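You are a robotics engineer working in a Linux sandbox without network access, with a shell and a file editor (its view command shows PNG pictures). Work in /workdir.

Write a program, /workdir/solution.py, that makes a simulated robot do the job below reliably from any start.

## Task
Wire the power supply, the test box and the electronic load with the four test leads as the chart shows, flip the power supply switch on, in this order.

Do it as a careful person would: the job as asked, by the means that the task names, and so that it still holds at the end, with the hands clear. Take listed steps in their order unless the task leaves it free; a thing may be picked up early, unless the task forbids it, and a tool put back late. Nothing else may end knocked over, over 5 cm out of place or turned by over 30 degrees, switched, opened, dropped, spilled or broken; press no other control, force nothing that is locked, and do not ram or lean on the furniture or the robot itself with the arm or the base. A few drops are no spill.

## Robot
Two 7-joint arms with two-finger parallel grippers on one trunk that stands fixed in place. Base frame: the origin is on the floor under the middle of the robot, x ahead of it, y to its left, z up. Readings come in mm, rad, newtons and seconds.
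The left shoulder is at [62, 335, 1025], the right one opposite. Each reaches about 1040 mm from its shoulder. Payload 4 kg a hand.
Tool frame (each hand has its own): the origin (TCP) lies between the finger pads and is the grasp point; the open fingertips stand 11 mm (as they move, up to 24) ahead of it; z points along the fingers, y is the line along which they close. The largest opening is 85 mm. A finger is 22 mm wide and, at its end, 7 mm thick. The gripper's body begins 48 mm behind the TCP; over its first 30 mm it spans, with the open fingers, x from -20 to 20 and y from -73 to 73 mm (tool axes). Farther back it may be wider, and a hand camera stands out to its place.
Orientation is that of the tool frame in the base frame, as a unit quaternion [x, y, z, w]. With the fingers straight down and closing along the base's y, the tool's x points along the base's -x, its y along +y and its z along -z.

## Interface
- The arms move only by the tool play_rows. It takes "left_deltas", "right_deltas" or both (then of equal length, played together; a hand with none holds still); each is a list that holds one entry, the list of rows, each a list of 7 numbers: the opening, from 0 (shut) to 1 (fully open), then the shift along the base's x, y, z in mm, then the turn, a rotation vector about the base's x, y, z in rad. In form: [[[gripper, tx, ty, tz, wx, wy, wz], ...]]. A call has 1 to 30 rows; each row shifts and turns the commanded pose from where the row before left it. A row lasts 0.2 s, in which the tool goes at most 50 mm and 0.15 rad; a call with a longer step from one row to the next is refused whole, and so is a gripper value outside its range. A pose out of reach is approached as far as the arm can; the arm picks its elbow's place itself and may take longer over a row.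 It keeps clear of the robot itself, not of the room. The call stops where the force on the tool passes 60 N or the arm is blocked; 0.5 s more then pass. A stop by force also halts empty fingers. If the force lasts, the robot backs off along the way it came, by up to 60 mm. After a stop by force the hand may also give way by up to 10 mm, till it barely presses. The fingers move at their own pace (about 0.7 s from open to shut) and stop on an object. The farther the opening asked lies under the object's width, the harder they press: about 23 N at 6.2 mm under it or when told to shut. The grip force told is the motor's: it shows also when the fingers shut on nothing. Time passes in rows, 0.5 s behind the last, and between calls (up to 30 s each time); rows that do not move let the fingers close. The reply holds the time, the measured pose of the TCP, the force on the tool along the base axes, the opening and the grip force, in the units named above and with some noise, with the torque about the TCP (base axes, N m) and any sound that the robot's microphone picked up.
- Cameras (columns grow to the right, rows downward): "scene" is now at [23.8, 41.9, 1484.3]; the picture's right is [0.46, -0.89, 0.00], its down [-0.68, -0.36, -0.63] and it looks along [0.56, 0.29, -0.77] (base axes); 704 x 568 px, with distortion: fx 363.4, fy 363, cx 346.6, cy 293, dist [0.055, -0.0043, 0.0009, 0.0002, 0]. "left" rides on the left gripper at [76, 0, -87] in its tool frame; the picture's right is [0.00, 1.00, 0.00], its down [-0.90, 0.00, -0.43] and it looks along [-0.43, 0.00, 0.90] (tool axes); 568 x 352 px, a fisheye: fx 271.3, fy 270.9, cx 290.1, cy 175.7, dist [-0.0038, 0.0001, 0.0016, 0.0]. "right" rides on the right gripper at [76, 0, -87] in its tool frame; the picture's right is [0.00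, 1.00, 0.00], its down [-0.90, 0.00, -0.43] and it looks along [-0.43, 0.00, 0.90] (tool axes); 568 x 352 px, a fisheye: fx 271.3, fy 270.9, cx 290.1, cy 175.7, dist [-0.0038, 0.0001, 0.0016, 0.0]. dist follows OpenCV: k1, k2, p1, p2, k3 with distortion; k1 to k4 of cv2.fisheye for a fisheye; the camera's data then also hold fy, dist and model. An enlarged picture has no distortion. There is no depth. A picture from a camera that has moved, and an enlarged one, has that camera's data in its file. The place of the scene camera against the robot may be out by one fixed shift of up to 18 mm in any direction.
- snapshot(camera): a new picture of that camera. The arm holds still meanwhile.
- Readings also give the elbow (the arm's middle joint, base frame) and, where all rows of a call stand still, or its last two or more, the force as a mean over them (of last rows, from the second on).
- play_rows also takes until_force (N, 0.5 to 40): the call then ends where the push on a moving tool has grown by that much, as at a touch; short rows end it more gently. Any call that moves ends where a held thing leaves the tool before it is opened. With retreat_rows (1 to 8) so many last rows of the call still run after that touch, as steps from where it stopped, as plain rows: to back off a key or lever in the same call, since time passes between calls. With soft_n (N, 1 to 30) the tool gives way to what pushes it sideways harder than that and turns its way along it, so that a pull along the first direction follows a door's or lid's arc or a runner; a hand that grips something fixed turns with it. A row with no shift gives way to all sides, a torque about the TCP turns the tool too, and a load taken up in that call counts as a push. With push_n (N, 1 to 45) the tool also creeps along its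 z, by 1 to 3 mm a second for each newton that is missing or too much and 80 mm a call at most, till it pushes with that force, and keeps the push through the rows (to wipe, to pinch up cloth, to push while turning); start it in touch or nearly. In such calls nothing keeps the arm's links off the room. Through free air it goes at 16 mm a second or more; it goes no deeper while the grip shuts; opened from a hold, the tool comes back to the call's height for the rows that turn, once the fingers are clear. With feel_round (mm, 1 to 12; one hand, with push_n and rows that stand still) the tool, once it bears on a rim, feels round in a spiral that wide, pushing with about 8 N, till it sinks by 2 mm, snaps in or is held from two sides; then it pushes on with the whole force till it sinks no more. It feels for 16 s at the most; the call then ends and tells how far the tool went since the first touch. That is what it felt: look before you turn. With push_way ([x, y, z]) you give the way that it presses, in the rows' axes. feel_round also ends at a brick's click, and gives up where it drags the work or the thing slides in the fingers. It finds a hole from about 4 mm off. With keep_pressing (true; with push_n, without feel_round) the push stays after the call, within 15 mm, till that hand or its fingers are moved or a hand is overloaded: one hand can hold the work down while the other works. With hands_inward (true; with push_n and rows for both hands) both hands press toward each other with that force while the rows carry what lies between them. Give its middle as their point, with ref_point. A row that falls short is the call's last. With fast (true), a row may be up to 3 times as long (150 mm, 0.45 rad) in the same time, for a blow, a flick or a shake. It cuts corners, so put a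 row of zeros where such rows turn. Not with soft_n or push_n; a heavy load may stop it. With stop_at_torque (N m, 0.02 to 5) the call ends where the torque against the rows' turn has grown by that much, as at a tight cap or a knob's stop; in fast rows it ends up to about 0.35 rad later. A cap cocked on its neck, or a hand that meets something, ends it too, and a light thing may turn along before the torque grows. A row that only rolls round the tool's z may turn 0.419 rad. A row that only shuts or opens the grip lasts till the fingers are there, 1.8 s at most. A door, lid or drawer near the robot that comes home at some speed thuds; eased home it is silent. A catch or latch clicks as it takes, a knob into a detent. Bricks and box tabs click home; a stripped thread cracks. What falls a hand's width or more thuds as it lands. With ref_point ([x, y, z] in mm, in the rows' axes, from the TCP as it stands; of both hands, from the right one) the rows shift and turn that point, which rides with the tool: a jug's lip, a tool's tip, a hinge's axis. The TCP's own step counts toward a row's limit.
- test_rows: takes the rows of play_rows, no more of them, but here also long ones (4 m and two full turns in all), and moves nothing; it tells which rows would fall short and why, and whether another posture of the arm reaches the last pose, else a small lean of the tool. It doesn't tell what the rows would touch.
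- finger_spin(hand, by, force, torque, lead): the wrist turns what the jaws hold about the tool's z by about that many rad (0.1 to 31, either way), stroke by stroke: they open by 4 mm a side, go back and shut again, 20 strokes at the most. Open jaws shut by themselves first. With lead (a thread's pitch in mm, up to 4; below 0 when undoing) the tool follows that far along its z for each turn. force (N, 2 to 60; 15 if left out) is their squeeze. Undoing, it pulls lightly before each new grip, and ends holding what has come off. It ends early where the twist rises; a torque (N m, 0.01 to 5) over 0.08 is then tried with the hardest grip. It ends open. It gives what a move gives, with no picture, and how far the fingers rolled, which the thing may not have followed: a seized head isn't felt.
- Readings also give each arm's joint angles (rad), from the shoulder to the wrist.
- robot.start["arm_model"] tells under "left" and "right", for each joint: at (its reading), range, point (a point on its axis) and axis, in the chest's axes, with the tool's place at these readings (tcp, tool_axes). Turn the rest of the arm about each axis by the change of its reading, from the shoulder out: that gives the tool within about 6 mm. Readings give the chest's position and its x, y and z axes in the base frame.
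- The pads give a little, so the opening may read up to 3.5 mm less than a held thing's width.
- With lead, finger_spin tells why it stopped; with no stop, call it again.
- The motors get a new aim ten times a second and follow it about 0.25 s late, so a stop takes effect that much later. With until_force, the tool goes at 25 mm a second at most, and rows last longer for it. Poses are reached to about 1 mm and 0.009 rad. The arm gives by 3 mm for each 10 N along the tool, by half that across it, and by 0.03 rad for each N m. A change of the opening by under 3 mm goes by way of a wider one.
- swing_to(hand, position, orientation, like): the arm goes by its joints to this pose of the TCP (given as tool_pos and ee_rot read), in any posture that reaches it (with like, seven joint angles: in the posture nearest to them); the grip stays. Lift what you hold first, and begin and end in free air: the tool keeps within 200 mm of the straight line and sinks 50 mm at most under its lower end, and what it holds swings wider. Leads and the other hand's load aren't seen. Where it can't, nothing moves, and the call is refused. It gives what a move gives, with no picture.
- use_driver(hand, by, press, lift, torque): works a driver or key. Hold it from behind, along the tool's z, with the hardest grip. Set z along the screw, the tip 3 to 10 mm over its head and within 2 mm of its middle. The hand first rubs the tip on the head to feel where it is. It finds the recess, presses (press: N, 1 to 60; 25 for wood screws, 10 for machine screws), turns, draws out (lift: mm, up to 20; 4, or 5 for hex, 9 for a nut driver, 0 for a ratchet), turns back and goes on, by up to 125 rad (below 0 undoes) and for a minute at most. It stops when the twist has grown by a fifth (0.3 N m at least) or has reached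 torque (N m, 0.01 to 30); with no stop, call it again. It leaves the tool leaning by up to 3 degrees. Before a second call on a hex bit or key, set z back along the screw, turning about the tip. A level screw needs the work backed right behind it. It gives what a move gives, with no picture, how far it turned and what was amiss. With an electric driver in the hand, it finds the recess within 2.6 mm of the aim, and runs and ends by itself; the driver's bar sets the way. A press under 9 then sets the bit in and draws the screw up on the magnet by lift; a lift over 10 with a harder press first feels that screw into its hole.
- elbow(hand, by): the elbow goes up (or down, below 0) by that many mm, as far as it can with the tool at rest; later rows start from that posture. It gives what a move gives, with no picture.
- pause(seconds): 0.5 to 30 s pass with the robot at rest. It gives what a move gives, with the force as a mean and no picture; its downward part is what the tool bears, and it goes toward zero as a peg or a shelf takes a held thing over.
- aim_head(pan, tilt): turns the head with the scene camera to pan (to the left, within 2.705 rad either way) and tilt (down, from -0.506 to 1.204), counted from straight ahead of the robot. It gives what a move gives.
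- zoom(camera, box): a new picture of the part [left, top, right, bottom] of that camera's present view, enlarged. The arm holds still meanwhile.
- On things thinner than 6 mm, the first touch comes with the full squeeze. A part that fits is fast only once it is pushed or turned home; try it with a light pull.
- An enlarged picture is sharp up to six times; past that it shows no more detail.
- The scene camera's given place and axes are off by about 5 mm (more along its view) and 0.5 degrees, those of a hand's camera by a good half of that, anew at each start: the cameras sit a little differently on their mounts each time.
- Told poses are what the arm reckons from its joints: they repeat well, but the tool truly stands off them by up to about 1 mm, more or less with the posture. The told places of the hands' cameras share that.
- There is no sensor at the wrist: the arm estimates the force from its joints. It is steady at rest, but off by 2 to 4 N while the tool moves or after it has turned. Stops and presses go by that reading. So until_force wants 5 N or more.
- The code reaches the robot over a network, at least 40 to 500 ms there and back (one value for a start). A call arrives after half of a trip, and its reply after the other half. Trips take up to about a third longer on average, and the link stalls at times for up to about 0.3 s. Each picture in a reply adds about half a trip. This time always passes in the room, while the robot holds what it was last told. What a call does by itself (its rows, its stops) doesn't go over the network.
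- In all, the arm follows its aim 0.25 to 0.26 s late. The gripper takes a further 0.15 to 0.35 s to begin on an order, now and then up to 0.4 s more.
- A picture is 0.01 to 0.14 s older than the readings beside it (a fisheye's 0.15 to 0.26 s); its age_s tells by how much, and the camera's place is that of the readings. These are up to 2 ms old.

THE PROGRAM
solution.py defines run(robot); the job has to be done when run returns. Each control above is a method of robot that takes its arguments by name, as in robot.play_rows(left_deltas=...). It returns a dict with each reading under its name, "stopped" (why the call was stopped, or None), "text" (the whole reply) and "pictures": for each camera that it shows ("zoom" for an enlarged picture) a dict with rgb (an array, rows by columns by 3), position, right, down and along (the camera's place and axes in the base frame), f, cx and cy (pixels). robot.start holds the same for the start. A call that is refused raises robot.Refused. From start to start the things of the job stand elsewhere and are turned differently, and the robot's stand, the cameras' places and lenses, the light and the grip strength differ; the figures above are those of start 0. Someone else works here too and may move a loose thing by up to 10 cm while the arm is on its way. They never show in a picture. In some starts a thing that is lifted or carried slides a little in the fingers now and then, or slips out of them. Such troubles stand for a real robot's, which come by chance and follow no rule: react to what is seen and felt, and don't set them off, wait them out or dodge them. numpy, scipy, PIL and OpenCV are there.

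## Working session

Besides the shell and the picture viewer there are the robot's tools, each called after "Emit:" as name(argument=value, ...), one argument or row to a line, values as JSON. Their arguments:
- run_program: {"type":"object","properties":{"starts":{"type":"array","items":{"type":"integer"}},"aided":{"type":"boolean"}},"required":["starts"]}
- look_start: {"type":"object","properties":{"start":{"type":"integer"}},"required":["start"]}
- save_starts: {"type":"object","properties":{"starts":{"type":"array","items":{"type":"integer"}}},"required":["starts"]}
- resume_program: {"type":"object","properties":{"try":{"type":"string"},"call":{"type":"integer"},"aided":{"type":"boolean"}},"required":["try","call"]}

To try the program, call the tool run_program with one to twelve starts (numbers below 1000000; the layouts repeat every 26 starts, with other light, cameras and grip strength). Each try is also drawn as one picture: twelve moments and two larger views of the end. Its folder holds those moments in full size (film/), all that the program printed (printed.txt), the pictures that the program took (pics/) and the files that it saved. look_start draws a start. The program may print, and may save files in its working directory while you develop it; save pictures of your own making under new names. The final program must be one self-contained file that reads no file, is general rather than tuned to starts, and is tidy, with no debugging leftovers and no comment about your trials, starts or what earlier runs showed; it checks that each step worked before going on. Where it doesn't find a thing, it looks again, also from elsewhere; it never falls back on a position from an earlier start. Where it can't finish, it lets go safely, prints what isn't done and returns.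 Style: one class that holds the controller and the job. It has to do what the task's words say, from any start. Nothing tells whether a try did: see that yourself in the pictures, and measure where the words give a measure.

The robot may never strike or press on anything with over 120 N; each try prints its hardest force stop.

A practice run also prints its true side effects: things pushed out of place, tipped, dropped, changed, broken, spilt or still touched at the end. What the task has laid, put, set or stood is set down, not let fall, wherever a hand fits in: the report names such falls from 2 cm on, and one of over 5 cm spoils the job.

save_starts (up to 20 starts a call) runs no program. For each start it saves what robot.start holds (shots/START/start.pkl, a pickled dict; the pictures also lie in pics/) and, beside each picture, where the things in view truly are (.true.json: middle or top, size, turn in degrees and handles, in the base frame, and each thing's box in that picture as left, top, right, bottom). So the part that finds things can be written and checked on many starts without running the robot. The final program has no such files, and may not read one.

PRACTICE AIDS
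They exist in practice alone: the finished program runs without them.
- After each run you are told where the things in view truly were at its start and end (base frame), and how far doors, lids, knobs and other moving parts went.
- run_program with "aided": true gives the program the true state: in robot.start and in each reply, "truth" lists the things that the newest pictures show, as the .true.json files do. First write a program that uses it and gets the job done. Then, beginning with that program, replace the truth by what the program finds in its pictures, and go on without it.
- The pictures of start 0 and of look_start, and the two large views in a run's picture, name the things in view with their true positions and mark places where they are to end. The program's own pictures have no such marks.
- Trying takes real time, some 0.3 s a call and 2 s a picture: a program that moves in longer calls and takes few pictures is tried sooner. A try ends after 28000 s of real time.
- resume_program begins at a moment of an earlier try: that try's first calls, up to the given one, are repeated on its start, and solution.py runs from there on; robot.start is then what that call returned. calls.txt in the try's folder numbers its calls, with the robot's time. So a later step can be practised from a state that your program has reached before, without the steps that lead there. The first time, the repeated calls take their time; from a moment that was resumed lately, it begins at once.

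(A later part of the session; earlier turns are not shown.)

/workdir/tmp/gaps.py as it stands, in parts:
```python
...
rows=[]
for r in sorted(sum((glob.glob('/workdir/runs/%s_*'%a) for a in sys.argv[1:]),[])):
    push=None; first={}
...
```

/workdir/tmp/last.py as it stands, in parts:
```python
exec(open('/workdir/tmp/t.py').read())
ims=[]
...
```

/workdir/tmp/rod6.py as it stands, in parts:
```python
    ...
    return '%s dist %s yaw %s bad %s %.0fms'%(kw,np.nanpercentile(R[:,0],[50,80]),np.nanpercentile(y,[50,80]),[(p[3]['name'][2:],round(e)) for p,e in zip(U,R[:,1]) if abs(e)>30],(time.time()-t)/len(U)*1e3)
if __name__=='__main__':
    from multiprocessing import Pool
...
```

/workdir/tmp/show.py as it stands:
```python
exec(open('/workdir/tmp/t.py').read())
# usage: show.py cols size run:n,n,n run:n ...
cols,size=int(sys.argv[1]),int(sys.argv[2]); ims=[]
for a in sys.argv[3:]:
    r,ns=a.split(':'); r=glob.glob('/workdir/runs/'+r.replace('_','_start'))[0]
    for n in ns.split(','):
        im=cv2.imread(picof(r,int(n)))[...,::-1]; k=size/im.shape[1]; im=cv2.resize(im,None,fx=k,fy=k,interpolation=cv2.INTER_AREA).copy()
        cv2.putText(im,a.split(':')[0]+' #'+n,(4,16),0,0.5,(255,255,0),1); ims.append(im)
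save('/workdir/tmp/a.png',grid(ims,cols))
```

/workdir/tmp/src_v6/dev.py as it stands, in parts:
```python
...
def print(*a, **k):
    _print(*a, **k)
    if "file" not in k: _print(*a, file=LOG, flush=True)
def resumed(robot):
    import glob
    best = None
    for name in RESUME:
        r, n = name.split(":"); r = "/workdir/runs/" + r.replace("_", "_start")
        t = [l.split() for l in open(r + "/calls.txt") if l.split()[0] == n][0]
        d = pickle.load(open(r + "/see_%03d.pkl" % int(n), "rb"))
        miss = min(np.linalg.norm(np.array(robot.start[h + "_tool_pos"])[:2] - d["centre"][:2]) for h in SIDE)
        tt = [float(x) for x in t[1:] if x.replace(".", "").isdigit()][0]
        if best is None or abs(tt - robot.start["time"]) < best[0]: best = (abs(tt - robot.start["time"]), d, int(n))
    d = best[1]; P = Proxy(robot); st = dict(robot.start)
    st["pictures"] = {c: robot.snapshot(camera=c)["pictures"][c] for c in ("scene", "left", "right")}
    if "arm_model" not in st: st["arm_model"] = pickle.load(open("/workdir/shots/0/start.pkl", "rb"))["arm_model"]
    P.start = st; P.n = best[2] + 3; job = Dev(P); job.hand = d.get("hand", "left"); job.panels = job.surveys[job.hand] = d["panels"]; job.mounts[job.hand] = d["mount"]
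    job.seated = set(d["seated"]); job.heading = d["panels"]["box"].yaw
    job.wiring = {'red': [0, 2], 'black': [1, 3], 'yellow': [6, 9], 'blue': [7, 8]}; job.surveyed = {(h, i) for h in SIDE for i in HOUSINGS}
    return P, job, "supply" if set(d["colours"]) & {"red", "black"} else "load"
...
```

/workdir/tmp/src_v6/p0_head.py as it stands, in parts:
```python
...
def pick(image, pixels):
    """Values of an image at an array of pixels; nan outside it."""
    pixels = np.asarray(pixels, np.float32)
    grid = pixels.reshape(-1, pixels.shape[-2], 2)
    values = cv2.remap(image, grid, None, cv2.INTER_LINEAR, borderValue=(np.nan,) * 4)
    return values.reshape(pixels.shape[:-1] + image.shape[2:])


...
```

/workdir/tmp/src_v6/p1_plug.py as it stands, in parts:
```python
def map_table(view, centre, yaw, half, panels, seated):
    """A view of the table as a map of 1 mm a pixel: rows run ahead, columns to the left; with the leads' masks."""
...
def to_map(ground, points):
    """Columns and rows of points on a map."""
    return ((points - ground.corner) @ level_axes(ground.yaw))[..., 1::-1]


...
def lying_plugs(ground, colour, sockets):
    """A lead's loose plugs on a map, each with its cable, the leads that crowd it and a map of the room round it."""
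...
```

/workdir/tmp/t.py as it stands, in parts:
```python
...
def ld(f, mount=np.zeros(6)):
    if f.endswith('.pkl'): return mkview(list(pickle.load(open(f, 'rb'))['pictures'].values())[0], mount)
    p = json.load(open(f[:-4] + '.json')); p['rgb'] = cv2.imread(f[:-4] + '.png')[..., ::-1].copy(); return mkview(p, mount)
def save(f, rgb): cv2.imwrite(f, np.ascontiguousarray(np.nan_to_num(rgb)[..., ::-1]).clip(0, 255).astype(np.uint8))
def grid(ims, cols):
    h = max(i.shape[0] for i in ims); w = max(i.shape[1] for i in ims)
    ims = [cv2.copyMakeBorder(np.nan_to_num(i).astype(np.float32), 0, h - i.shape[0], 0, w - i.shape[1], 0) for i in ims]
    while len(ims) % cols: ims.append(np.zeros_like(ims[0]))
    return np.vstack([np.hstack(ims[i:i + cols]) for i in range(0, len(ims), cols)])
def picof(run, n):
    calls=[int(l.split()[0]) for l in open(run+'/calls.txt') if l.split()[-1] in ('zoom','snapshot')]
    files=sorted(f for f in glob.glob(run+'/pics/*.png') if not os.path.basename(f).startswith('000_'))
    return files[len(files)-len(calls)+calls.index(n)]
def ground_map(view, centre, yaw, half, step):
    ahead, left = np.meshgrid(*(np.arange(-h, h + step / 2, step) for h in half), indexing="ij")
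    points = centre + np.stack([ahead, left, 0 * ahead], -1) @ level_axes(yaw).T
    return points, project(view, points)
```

View /workdir/tmp/a.png

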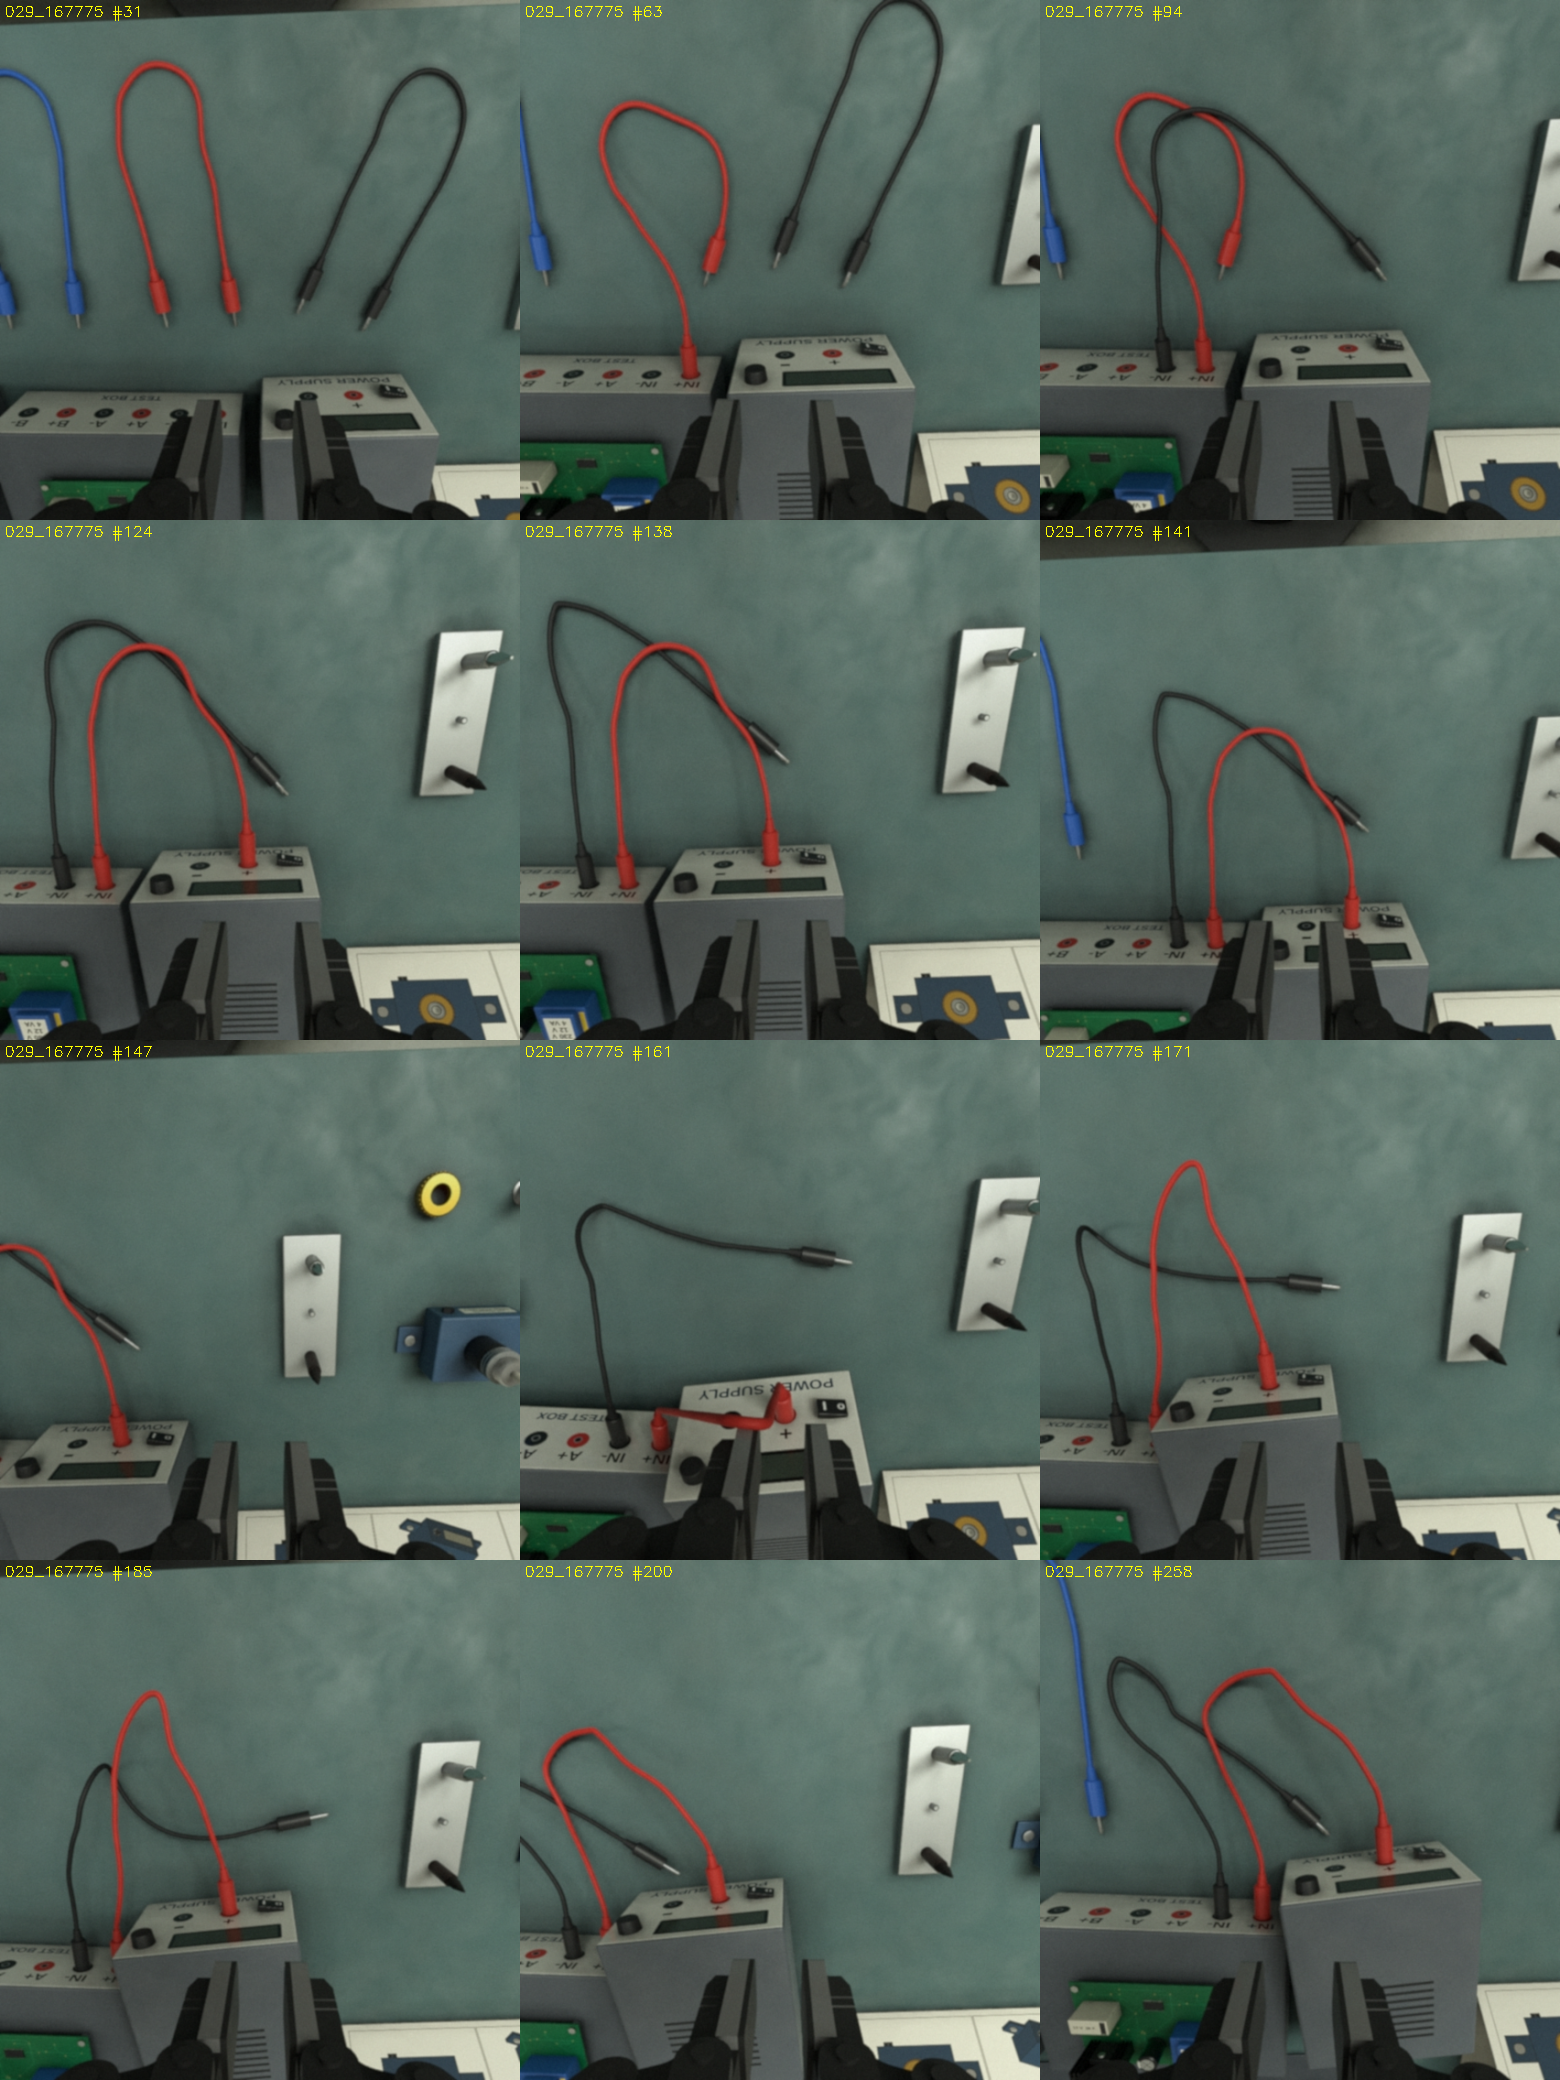

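```bash
cd /workdir && cat tmp/t.py; cat tmp/ed.py; python3 tmp/show.py 2 780 029_167775:147,161,166,171; awk '$1>=147 && $1<=168' runs/029_start167775/joints.txt | cut -c1-100
```

```text
import sys, glob, json, pickle, time, os
import numpy as np, cv2
from types import SimpleNamespace
np.set_printoptions(precision=2, suppress=True, linewidth=170)
src = ''.join(open(f).read() for f in sorted(glob.glob('/workdir/src/p*.py')))
exec(compile(src, 'core', 'exec'))
def mkview(p, mount=np.zeros(6)):
    u, _, vt = np.linalg.svd(np.array([p['right'], p['down'], p['along']], float).T); R = u @ vt
    return SimpleNamespace(rgb=np.asarray(p['rgb'], np.float32), place=np.array(p['position'], float) + R @ mount[:3], axes=R @ Rotation.from_rotvec(mount[3:]).as_matrix(),
        focal=np.array([p['f'], p.get('fy', p['f'])]), centre=np.array([p['cx'], p['cy']]), model=p.get('model'), dist=np.array(p.get('dist', []), float))
def ld(f, mount=np.zeros(6)):
    if f.endswith('.pkl'): return mkview(list(pickle.load(open(f, 'rb'))['pictures'].values())[0], mount)
    p = json.load(open(f[:-4] + '.json')); p['rgb'] = cv2.imread(f[:-4] + '.png')[..., ::-1].copy(); return mkview(p, mount)
def save(f, rgb): cv2.imwrite(f, np.ascontiguousarray(np.nan_to_num(rgb)[..., ::-1]).clip(0, 255).astype(np.uint8))
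def grid(ims, cols):
    h = max(i.shape[0] for i in ims); w = max(i.shape[1] for i in ims)
    ims = [cv2.copyMakeBorder(np.nan_to_num(i).astype(np.float32), 0, h - i.shape[0], 0, w - i.shape[1], 0) for i in ims]
    while len(ims) % cols: ims.append(np.zeros_like(ims[0]))
    return np.vstack([np.hstack(ims[i:i + cols]) for i in range(0, len(ims), cols)])
def picof(run, n):
    calls=[int(l.split()[0]) for l in open(run+'/calls.txt') if l.split()[-1] in ('zoom','snapshot')]
    files=sorted(f for f in glob.glob(run+'/pics/*.png') if not os.path.basename(f).startswith('000_'))
    return files[len(files)-len(calls)+calls.index(n)]
def ground_map(view, centre, yaw, half, step):
    ahead, left = np.meshgrid(*(np.arange(-h, h + step / 2, step) for h in half), indexing="ij")
    points = centre + np.stack([ahead, left, 0 * ahead], -1) @ level_axes(yaw).T
    return points, project(view, points)
def sub(f, a, b):
    s = open(f).read(); assert s.count(a) == 1, (f, a[:60], s.count(a)); open(f, 'w').write(s.replace(a, b))
def between(f, a, b, new):
    s = open(f).read(); i = s.index(a); j = s.index(b, i); open(f, 'w').write(s[:i] + new + s[j:])
p0, p1, p2, dev = ['/workdir/src/' + n for n in ('p0_head.py', 'p1_plug.py', 'p2_job.py', 'dev.py')]
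148 [0.18, 0.78, -0.66, 1.45, -2.63, -1.08, -1.66] [510.1, 53.3, 874.4] [-1.36, 0.63, -1.69, 1.77, 0
149 [0.19, 0.85, -0.64, 1.51, -2.57, -0.98, -1.71] [508.5, 53.2, 824.9] [-1.36, 0.63, -1.69, 1.77, 0
150 [0.21, 0.92, -0.6, 1.54, -2.52, -0.88, -1.74] [509.7, 53.9, 776.7] [-1.36, 0.63, -1.69, 1.77, 0.
151 [0.22, 0.94, -0.59, 1.54, -2.51, -0.86, -1.75] [508.8, 52.9, 764.8] [-1.36, 0.63, -1.69, 1.77, 0
152 [0.22, 0.94, -0.59, 1.54, -2.51, -0.86, -1.75] [508.9, 52.9, 764.9] [-1.36, 0.63, -1.69, 1.77, 0
153 [0.22, 0.92, -0.59, 1.54, -2.52, -0.87, -1.75] [509.5, 52.7, 772.3] [-1.36, 0.63, -1.69, 1.77, 0
154 [0.08, 0.92, -0.7, 1.64, -2.4, -0.86, -1.34] [500.9, 93.6, 772.1] [-1.36, 0.63, -1.69, 1.77, 0.6
155 [0.08, 0.93, -0.7, 1.64, -2.4, -0.85, -1.35] [501.3, 93.6, 766.5] [-1.36, 0.63, -1.69, 1.77, 0.6
156 [0.08, 0.93, -0.7, 1.64, -2.39, -0.85, -1.35] [501.2, 93.4, 765.9] [-1.36, 0.63, -1.69, 1.77, 0.
157 [0.05, 0.86, -0.75, 1.61, -2.46, -0.95, -1.3] [501.5, 94.7, 816.4] [-1.36, 0.63, -1.69, 1.77, 0.
158 [0.03, 0.8, -0.79, 1.58, -2.51, -1.03, -1.26] [501.0, 94.1, 851.8] [-1.36, 0.63, -1.69, 1.77, 0.
159 [0.06, 0.76, -0.91, 1.15, -2.55, -1.48, -0.83] [547.9, 80.4, 999.0] [-1.36, 0.63, -1.69, 1.77, 0
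160 [0.06, 0.76, -0.91, 1.14, -2.55, -1.49, -0.83] [548.1, 80.4, 999.1] [-1.36, 0.63, -1.69, 1.77, 0
162 [0.42, 0.76, -0.44, 1.37, -2.53, -1.33, -2.38] [514.0, 99.4, 897.6] [-1.36, 0.63, -1.69, 1.77, 0
163 [0.42, 0.78, -0.43, 1.37, -2.52, -1.3, -2.4] [518.0, 98.7, 882.1] [-1.36, 0.63, -1.69, 1.77, 0.6
164 [0.43, 0.82, -0.42, 1.4, -2.51, -1.24, -2.43] [517.3, 98.5, 852.2] [-1.36, 0.63, -1.69, 1.77, 0.
165 [0.43, 0.82, -0.42, 1.41, -2.51, -1.24, -2.43] [517.3, 98.5, 852.2] [-1.36, 0.63, -1.69, 1.77, 0
167 [0.43, 0.82, -0.42, 1.41, -2.51, -1.24, -2.43] [517.3, 98.5, 852.2] [-1.36, 0.63, -1.69, 1.77, 0
168 [0.45, 0.78, -0.43, 1.32, -2.54, -1.35, -2.4] [513.9, 82.2, 899.1] [-1.36, 0.63, -1.69, 1.77, 0.
```

View /workdir/tmp/a.png

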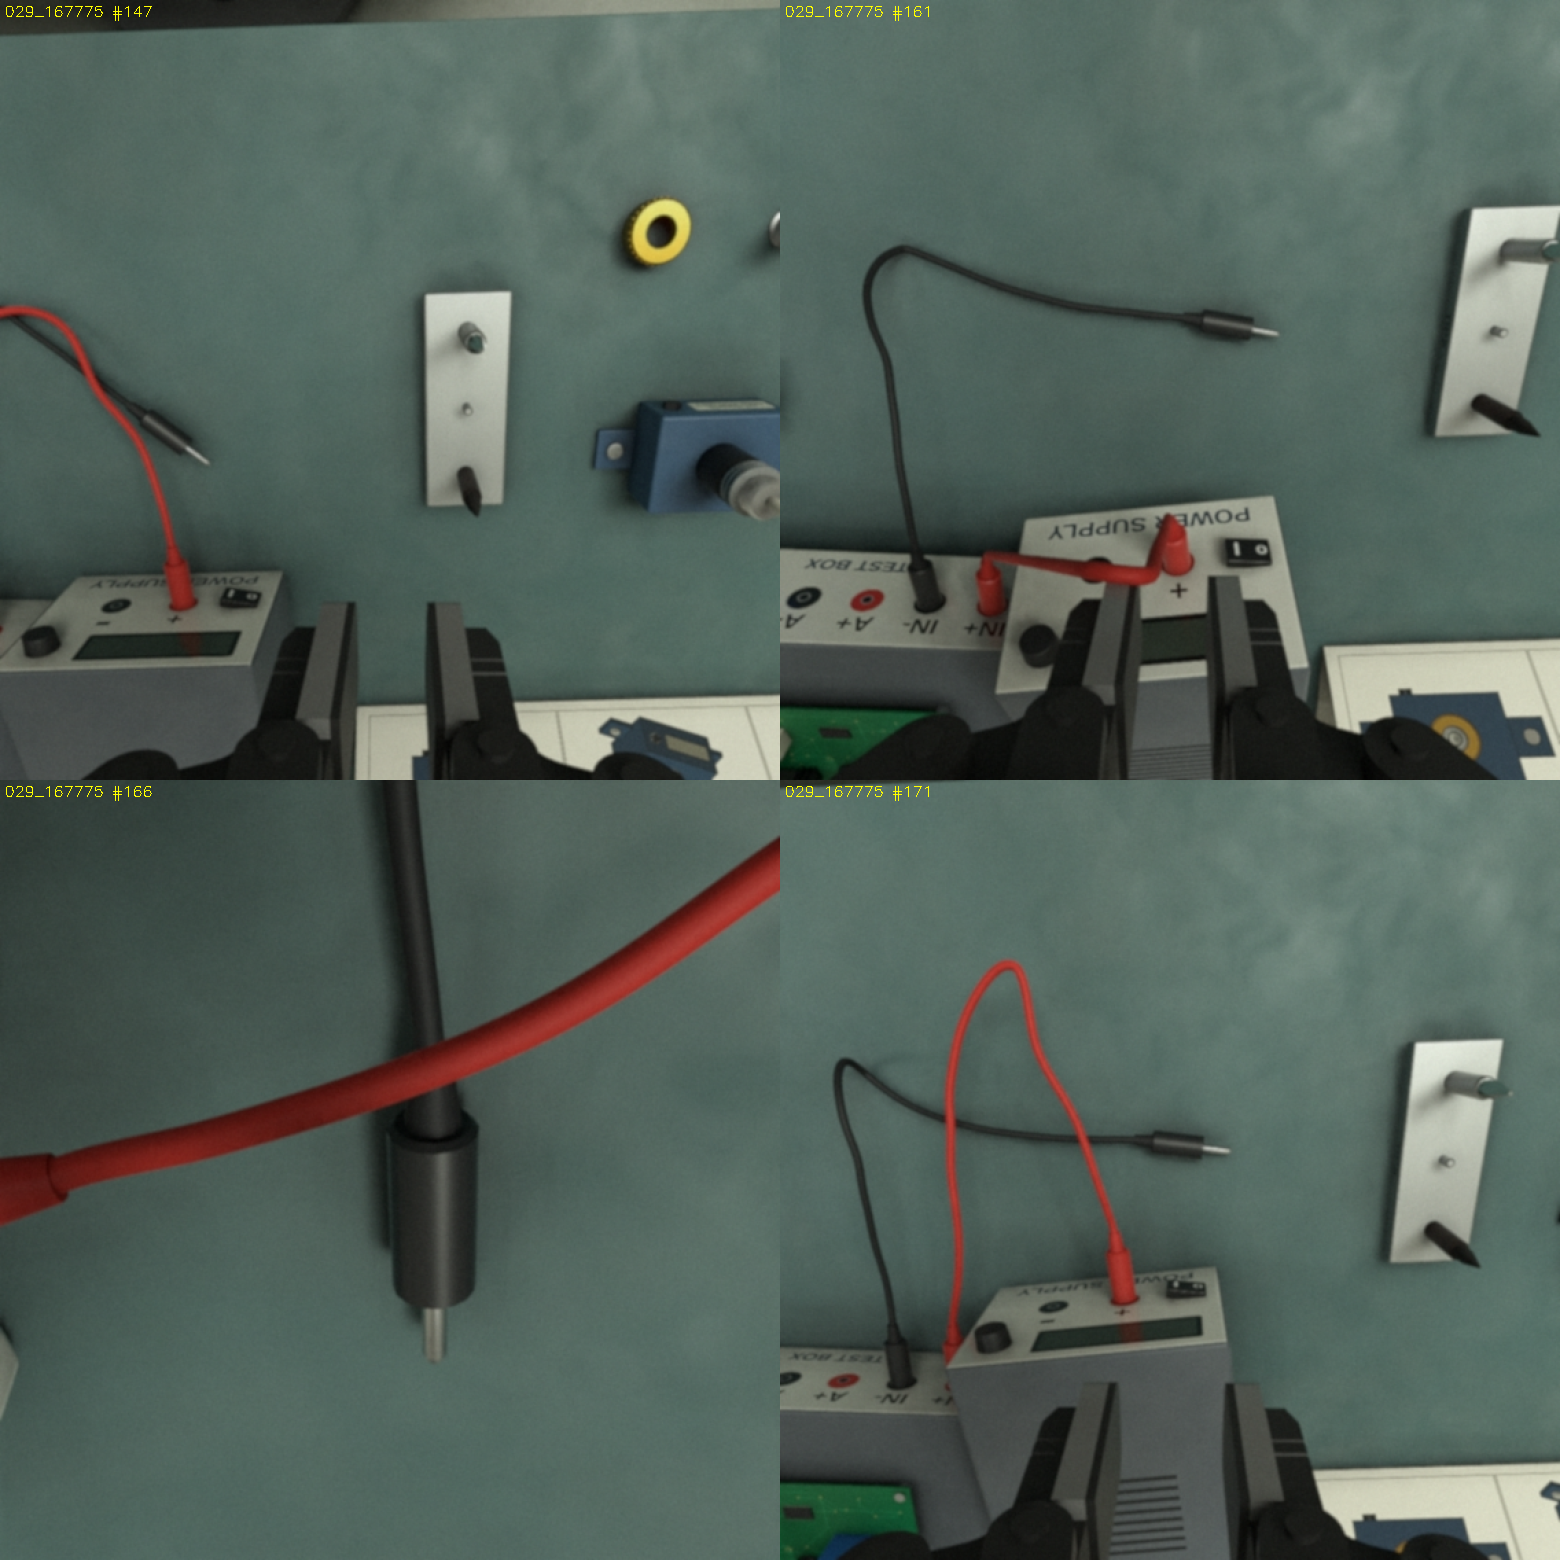

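```bash
cd /workdir && cat > tmp/g1.py <<'E'
exec(open('/workdir/tmp/t.py').read())
def load(r,n):
    r=glob.glob('/workdir/runs/'+r.replace('_','_start'))[0]
    d=pickle.load(open(r+'/see_%03d.pkl'%n,'rb')); v=ld(picof(r,n),d['mount'])
    return d,v,map_table(v,d['centre'],d['yaw'],d['half'],d['panels'],d['seated'])
W={'red': [0, 2], 'black': [1, 3], 'yellow': [6, 9], 'blue': [7, 8]}
def paint(d,g,k=2):
    m=g.masks; im=np.dstack([m['red']+m['yellow'],m['black']+m['yellow'],m['blue']+0.25*~g.usable])*255
    im=cv2.resize(im.astype(np.float32),None,fx=k,fy=k,interpolation=cv2.INTER_NEAREST)
    for c in d['colours']:
        for p in lying_plugs(g,c,W[c]):
            for q in p.cable: cv2.circle(im,tuple(int(x) for x in k*to_map(g,q)),1,(255,255,255),-1)
            cv2.circle(im,tuple(int(x) for x in k*to_map(g,p.front)),4,(255,0,255),-1)
            print(c,round(p.score,2),p.front,p.under,p.clutter)
    return im
if __name__=='__main__':
    ims=[]
    for a in sys.argv[1:]:
        r,ns=a.split(':')
        for n in ns.split(','):
            d,v,g=load(r,int(n)); print(n)
            pts,px=ground_map(v,d['centre'],d['yaw'],(d['half'],)*2,0.5)
            ims+= [pick(v.rgb,px)*1.4,paint(d,g)]
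    save('/workdir/tmp/a.png',grid(ims,2))
E
python3 tmp/g1.py 029_167775:94,138,141
```

```text
94
red 0.94 [563.52 -16.73 746.89] set() {'red': np.float32(0.0), 'blue': np.float32(0.0), 'yellow': np.float32(0.0), 'black': np.float32(0.0)}
black 0.83 [571.04 109.95 746.89] {'red'} {'red': np.float32(0.0), 'blue': np.float32(0.0), 'yellow': np.float32(0.0), 'black': np.float32(0.0)}
138
141
```

View /workdir/tmp/a.png

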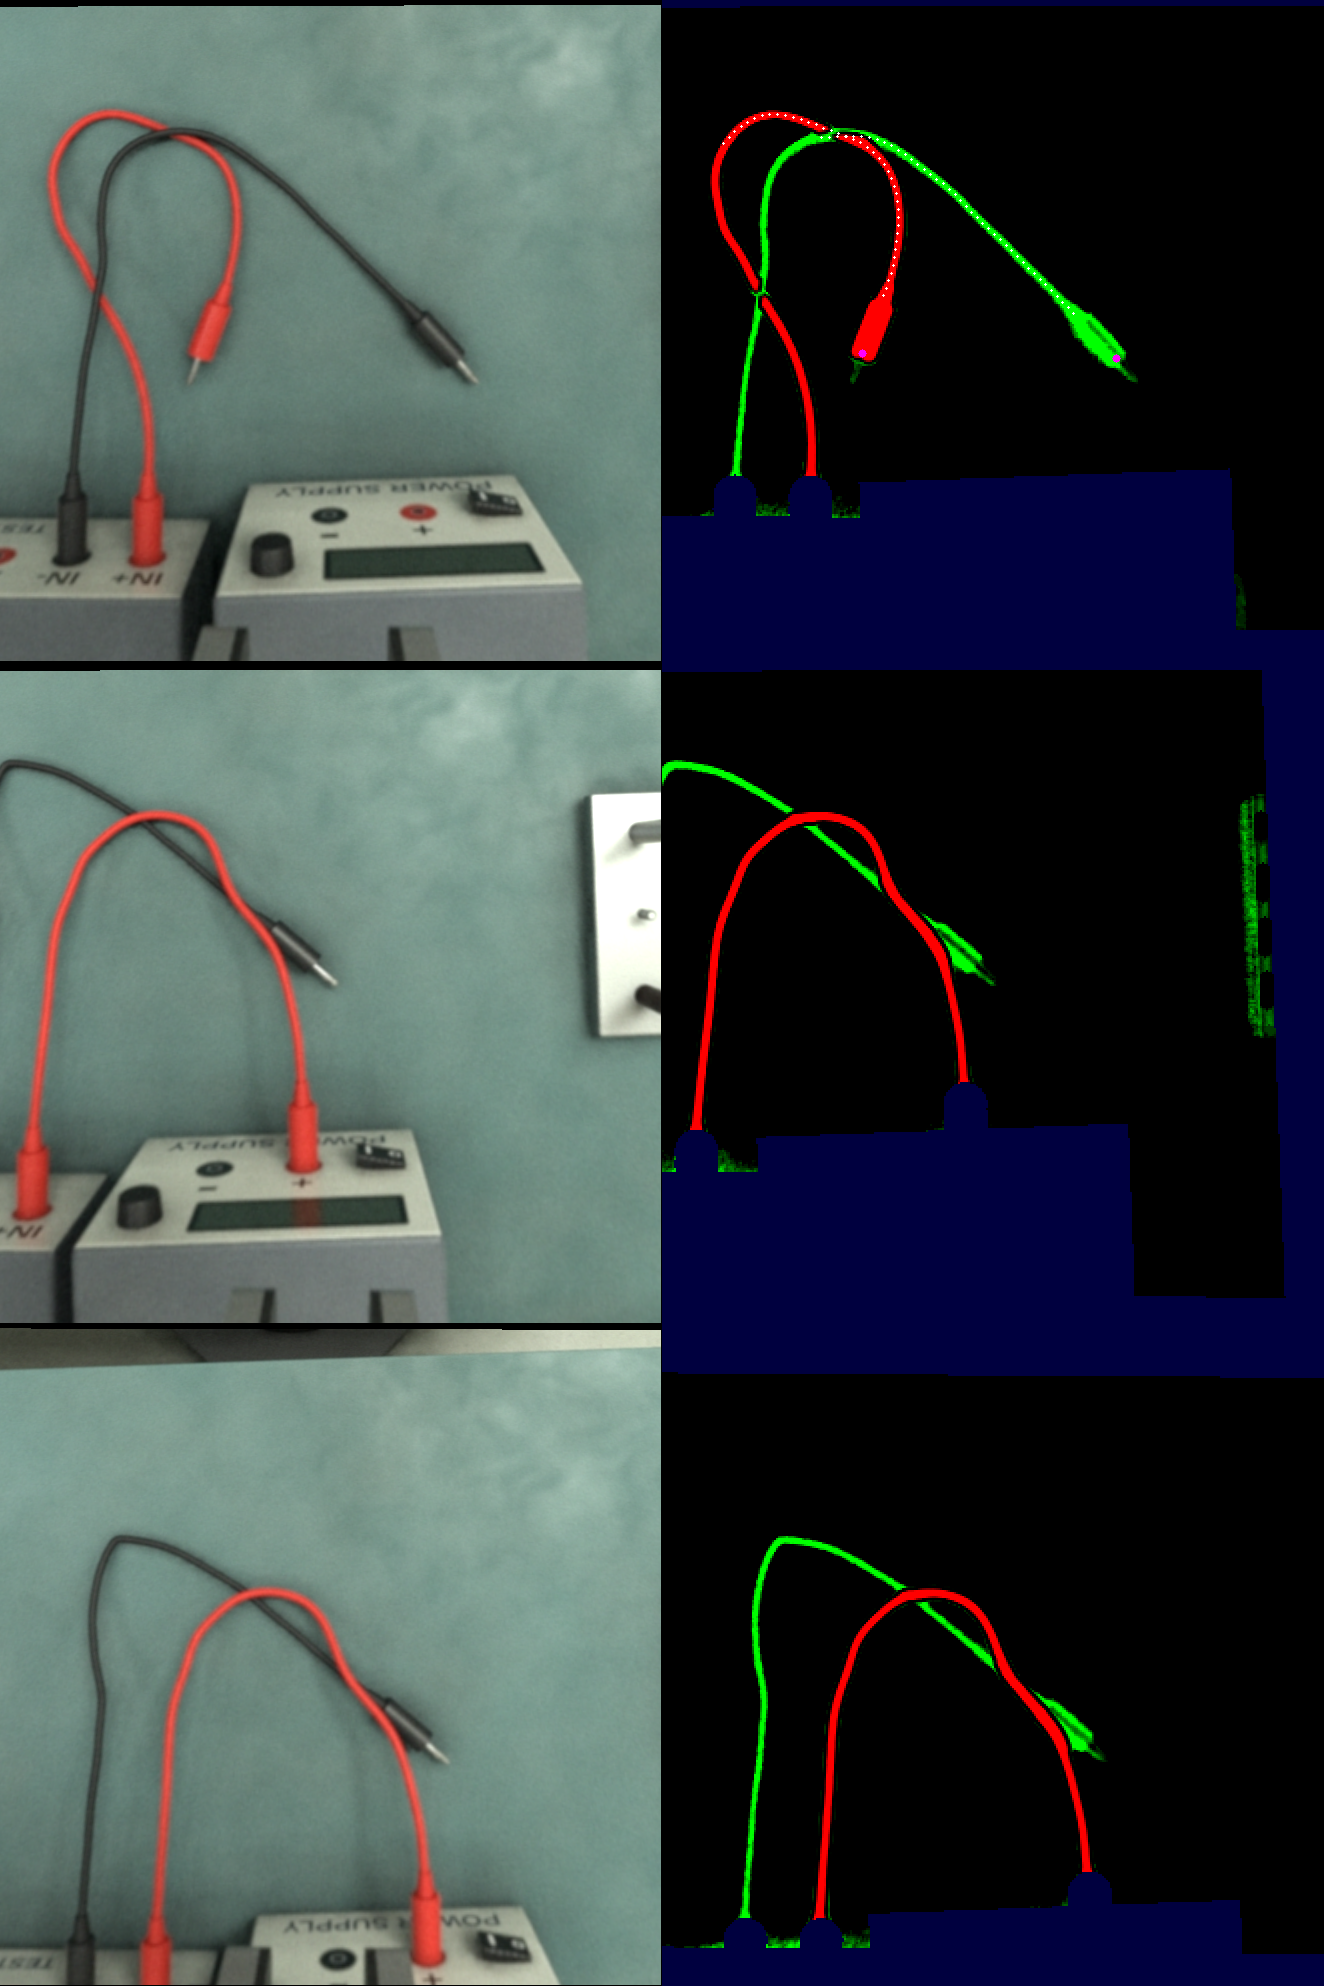

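```bash
cd /workdir && ls runs | cut -c1-3 | sort | uniq -c | tr '\n' ';'; echo; for r in runs/02[0-9]_* runs/01[6-9]_*; do [ -f $r/log.txt ] || continue; n=$(grep -c DRAW $r/log.txt); [ $n -gt 0 ] && echo "$(basename $r) draws $n $(grep -c 'Not done' $r/log.txt) $(grep DRAW $r/log.txt | awk '{print $1 $5}' | tr -d '[' | tr '\n' ' ')"; done; ls runs/*/see_*.pkl | wc -l; nproc; ls tmp | tr '\n' ' '
```

```text
      1 002;      1 004;      1 005;      1 006;      1 007;      1 008;      1 009;      1 010;      3 011;     12 012;      3 013;      6 014;     12 015;      1 016;      1 017;      1 018;     12 019;     12 020;      1 021;     12 022;      1 023;     12 024;      3 025;     12 026;      3 027;     12 028;     12 029;
020_start113 draws 22 1 #109black #122black #130black #143black #156black #169black #182black #204black #217black #230black #243black #256black #269black #282black #304black #317black #330black #343black #355black #367black #379black #391black 
020_start115 draws 2 0 #206yellow #246blue 
020_start121 draws 1 0 #102black 
020_start124 draws 4 0 #102red #122red #135red #277blue 
021_start113 draws 24 0 #114black #127black #140black #208black #221black #223black #264black #277black #290black #346black #352black #358black #399black #414black #427black #480black #495black #508black #571red #621black #664red #681red #752red #815black 
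022_start137 draws 2 0 #78black #244yellow 
022_start139 draws 49 1 #106black #119black #132black #145black #158black #171black #184black #206black #219black #232black #245black #258black #271black #284black #306black #319black #332black #345black #358black #371black #384black #406black #419black #432black #445black #458black #471black #484black #525black #538black #551black #564black #577black #590black #603black #625black #638black #651black #664black #677black #690black #703black #725black #738black #751black #764black #777black #790black #803black 
022_start149 draws 1 0 #231yellow 
022_start150 draws 3 0 #79black #92black #276blue 
022_start154 draws 1 0 #206blue 
022_start155 draws 2 0 #244yellow #257yellow 
022_start156 draws 2 0 #209blue #250yellow 
023_start139 draws 4 0 #91black #139black #191black #204black 
024_start159 draws 1 0 #51black 
024_start165 draws 6 0 #78black #93black #106black #119black #132black #274blue 
024_start173 draws 2 0 #59black #130red 
024_start176 draws 2 0 #77black #231blue 
024_start191 draws 7 0 #77black #92black #105black #118black #131black #144black #286blue 
026_start78026 draws 1 0 #233blue 
026_start79006 draws 1 0 #208blue 
026_start81879 draws 1 0 #239blue 
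026_start83805 draws 2 0 #79black #246yellow 
026_start86696 draws 2 0 #104black #117black 
027_start81879 draws 1 0 #243blue 
029_start156026 draws 1 0 #286blue 
029_start158160 draws 1 0 #298blue 
029_start159231 draws 2 0 #99black #296yellow 
029_start162434 draws 2 0 #121black #135black 
029_start163502 draws 1 0 #286yellow 
029_start164569 draws 3 0 #219blue #233blue #276blue 
029_start165638 draws 1 0 #246blue 
029_start167775 draws 18 1 #124black #147black #171black #185black #267red #278red #292red #336red #350red #367red #381red #425red #436red #453red #531red #609red #626red #704red 
018_start106 draws 2 0 #2black #15red 
019_start115 draws 17 1 #209yellow #248blue #261blue #274blue #287blue #300blue #313blue #326blue #339blue #352blue #365blue #378blue #391blue #404blue #417blue #430blue #443blue 
019_start116 draws 2 0 #107black #120black 
019_start124 draws 7 0 #103red #116red #129red #142red #155red #168red #311blue 
2955
2
a.png ab.py b.png base.py bk.py bk2.py blk.py brief.py c.png cat.py clut.py crowd.py dbg.py disp.py drag.py e1.py e2.py e3.py e4.py e5.py e6.py e7.py e8.py e9.py ed.py exp_solution.py exp_swing.py f1.py f2.py f3.py f4.py f5.py f6.py f7.py f8.py final_v6.py fp.py g1.py gaps.py geo.py held.py kin.py last.py last.sh lay.py m0.png m1.png m2.png maps.pkl maps.py mont.py pairs.pkl pairs.py plan.py plan_a.txt plan_b.txt plan_c.txt plan_d.txt push.py rod.py rod2.py rod3.py rod4.py rod5.py rod6.py see.py seq.py show.py sight.py sol_015.py src_v1 src_v2 src_v3 src_v4 src_v5 src_v6 sv.py t.py trace.py unused.py 
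```

```bash
cd /workdir && python3 tmp/show.py 4 400 029_156026:286 029_158160:298 029_159231:99,296 029_162434:121,135 029_163502:286 029_164569:219,233,276 029_165638:246 026_86696:104; for s in 156026 158160 159231 162434 163502 164569 165638; do grep -h -B3 -A1 DRAW runs/029_start$s/log.txt | grep -v "see \[\|^--" | cut -c1-110; done
```

```text
      blue 0.92 [597.9 478.6] 24 {'black': 17} AWK HEMMED {'red'}
      plan [7]
[#286 t386 l] DRAW blue [597.9 478.6]
      grip at 107 yaw 72 shift [-23.  -90.4   0. ] turn 25
      blue 0.93 [ 597.7 -178.7] 7 {'yellow': 2, 'black': 5}  HEMMED {'yellow'}
      plan [8]
[#298 t476 r] DRAW blue [ 597.7 -178.7]
      grip at 82 yaw -17 shift [-39.6 -40.4   0. ] turn -58
      red 0.94 [541. 175.] -16 {'black': 80}  HEMMED 
      black 0.80 [544.  187.6] -30 {'red': 77}  HEMMED 
      plan [3, 0]
[#99 t158 l] DRAW black [544.  187.6]
      grip at 51 yaw -34 shift [16.1 15.9  0. ] turn 17
      yellow 0.87 [530.3 -73.1] 28 {'blue': 29}  HEMMED {'blue'}
      plan [6]
[#296 t480 r] DRAW yellow [530.3 -73.1]
      grip at 71 yaw 36 shift [-40.1 -23.8   0. ] turn -30
      black 0.78 [565.9  76.5] -39 {'red': 58}  HEMMED {'red'}
      plan [3]
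[#121 t187 l] DRAW black [565.9  76.5]
      grip at 109 yaw -74 shift [16. 16.  0.] turn 11
      black 0.81 [560.9  77. ] -59 {'red': 51}  HEMMED {'red'}
      plan [3]
[#135 t214 l] DRAW black [560.9  77. ]
      grip at 52 yaw -59 shift [40. -8.  0.] turn 53
      yellow 0.80 [ 572.4 -177.5] 24 {'blue': 33, 'black': 5}  HEMMED 
      plan [6]
[#286 t383 r] DRAW yellow [ 572.4 -177.5]
      grip at 67 yaw 35 shift [-32.4 -23.5   0. ] turn -30
      blue 0.86 [495.6 -86.5] 22 {'black': 11}  HEMMED 
      yellow 0.94 [ 571.2 -194.7] 14 {'black': 1}   
      plan [8, 6, 7]
[#219 t306 r] DRAW blue [ 521.6 -142.6]
      grip at 51 yaw 19 shift [-32.3  -6.8   0. ] turn -25
      blue 0.83 [495.7 -87.1] 20 {'black': 19}  HEMMED 
      yellow 0.93 [ 571.3 -194.7] 14 {}   
      plan [8, 6, 7]
[#233 t330 r] DRAW blue [ 493.9 -171.4]
      grip at 51 yaw -2 shift [-39.7   9.4   0. ] turn 8
      blue 0.92 [494.9 -89.7] 14 {'black': 7}  HEMMED 
      blue 0.90 [ 453.2 -156. ] 9 {'black': 7}  HEMMED 
      plan [8, 7]
[#276 t392 r] DRAW blue [ 453.2 -156. ]
      grip at 51 yaw 4 shift [-32.8 -22.8   0. ] turn -10
      blue 0.94 [557.1   7.9] -20 {}   
      blue 0.78 [539.1 -52.1] -21 {'yellow': 49}  HEMMED 
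      plan [8, 7]
[#246 t395 r] DRAW blue [539.1 -52.1]
      grip at 51 yaw -20 shift [-56.   24.1   0. ] turn 15
```

View /workdir/tmp/a.png

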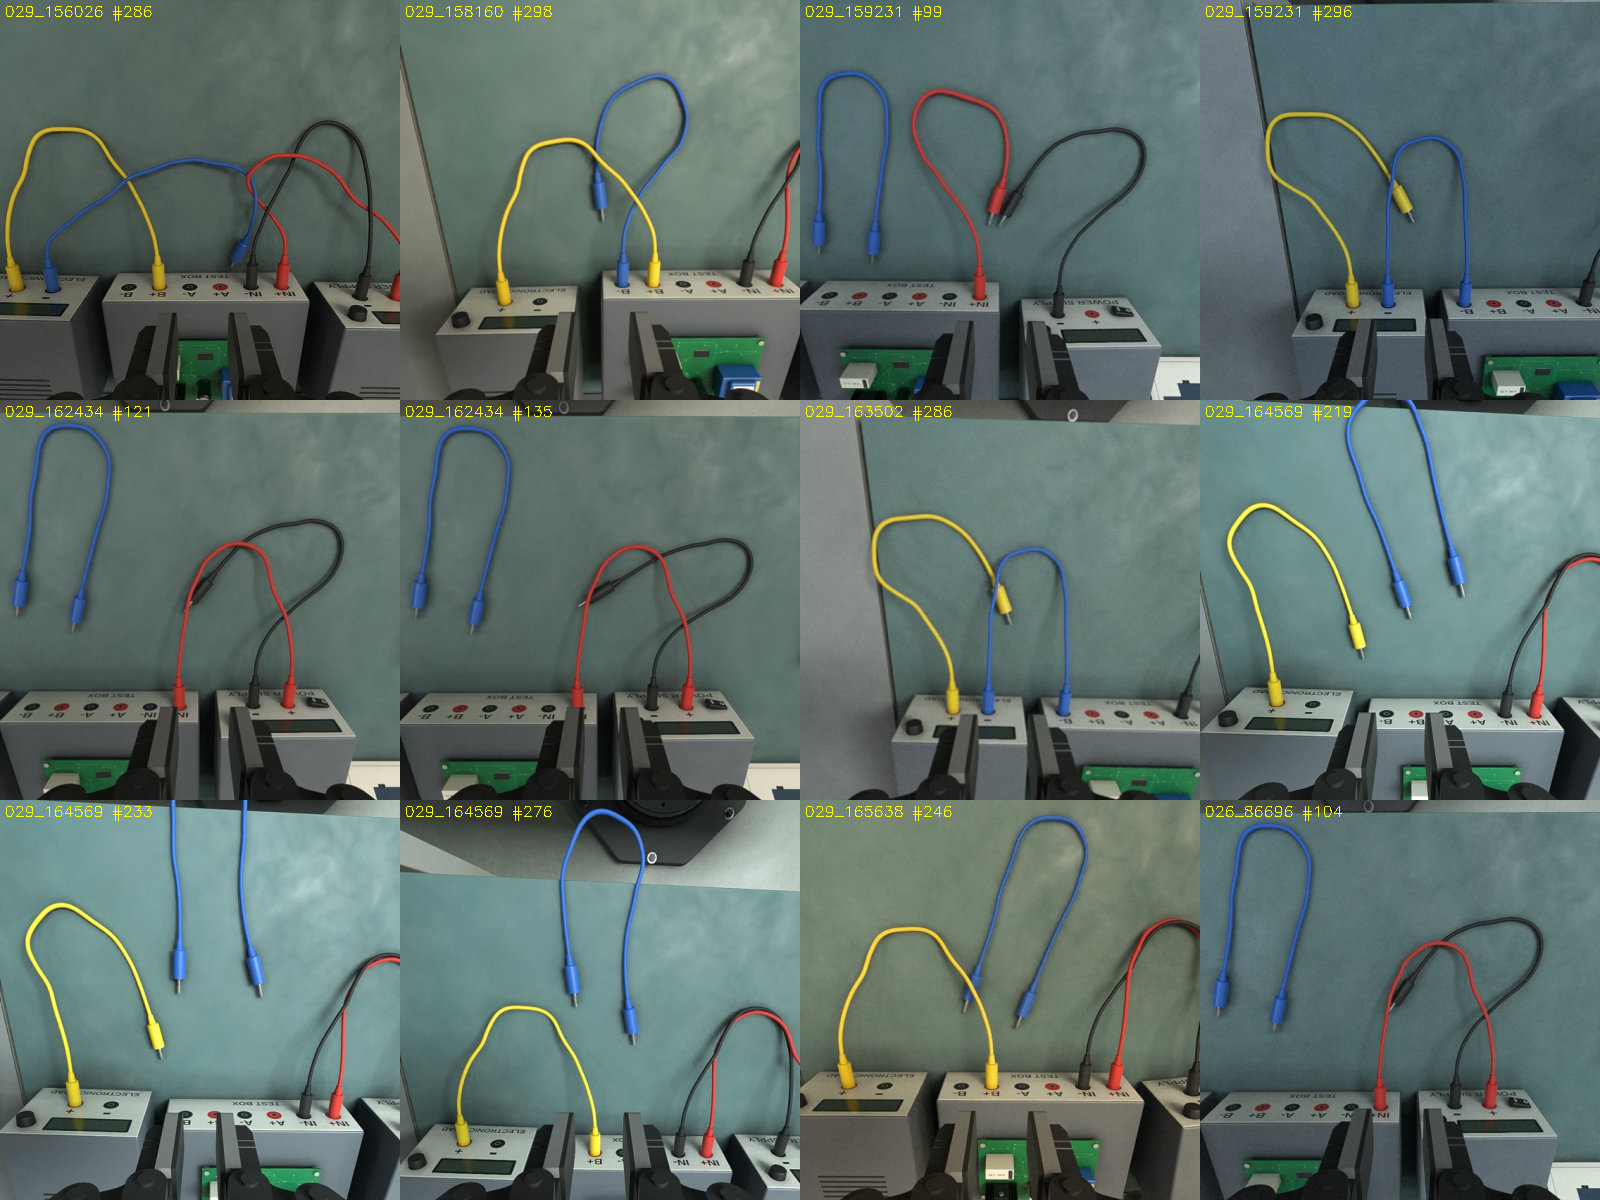

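```bash
cd /workdir && cat > tmp/g2.py <<'E'
__name__='x'
exec(open('/workdir/tmp/g1.py').read())
ims=[]
for a in sys.argv[1:]:
    r,ns=a.split(':')
    for n in ns.split(','):
        d,v,g=load(r,int(n))
        for c in d['colours']:
            for p in lying_plugs(g,c,W[c]):
                if p.clutter['black']<3 or c=='black': continue
                pts,px=ground_map(v,p.front-10*p.way,p.yaw,(35,25),0.2)
                m=g.masks; im=pick((np.dstack([m['red']+m['yellow'],m['black']+m['yellow'],m['blue']])*255).astype(np.float32),to_map(g,pts))
                ims+=[pick(v.rgb,px)*1.3,im]; print(r,n,c,p.clutter['black'])
save('/workdir/tmp/a.png',grid(ims,6))
E
python3 tmp/g2.py 029_164569:219,233,276 029_158160:298 029_163502:286
```

```text
029_164569 219 blue 7.4782715
029_164569 219 blue 10.971436
029_164569 233 blue 5.753418
029_164569 233 blue 18.73877
029_164569 276 blue 6.748535
029_164569 276 blue 6.753662
029_158160 298 blue 4.768799
029_163502 286 yellow 4.746338
```

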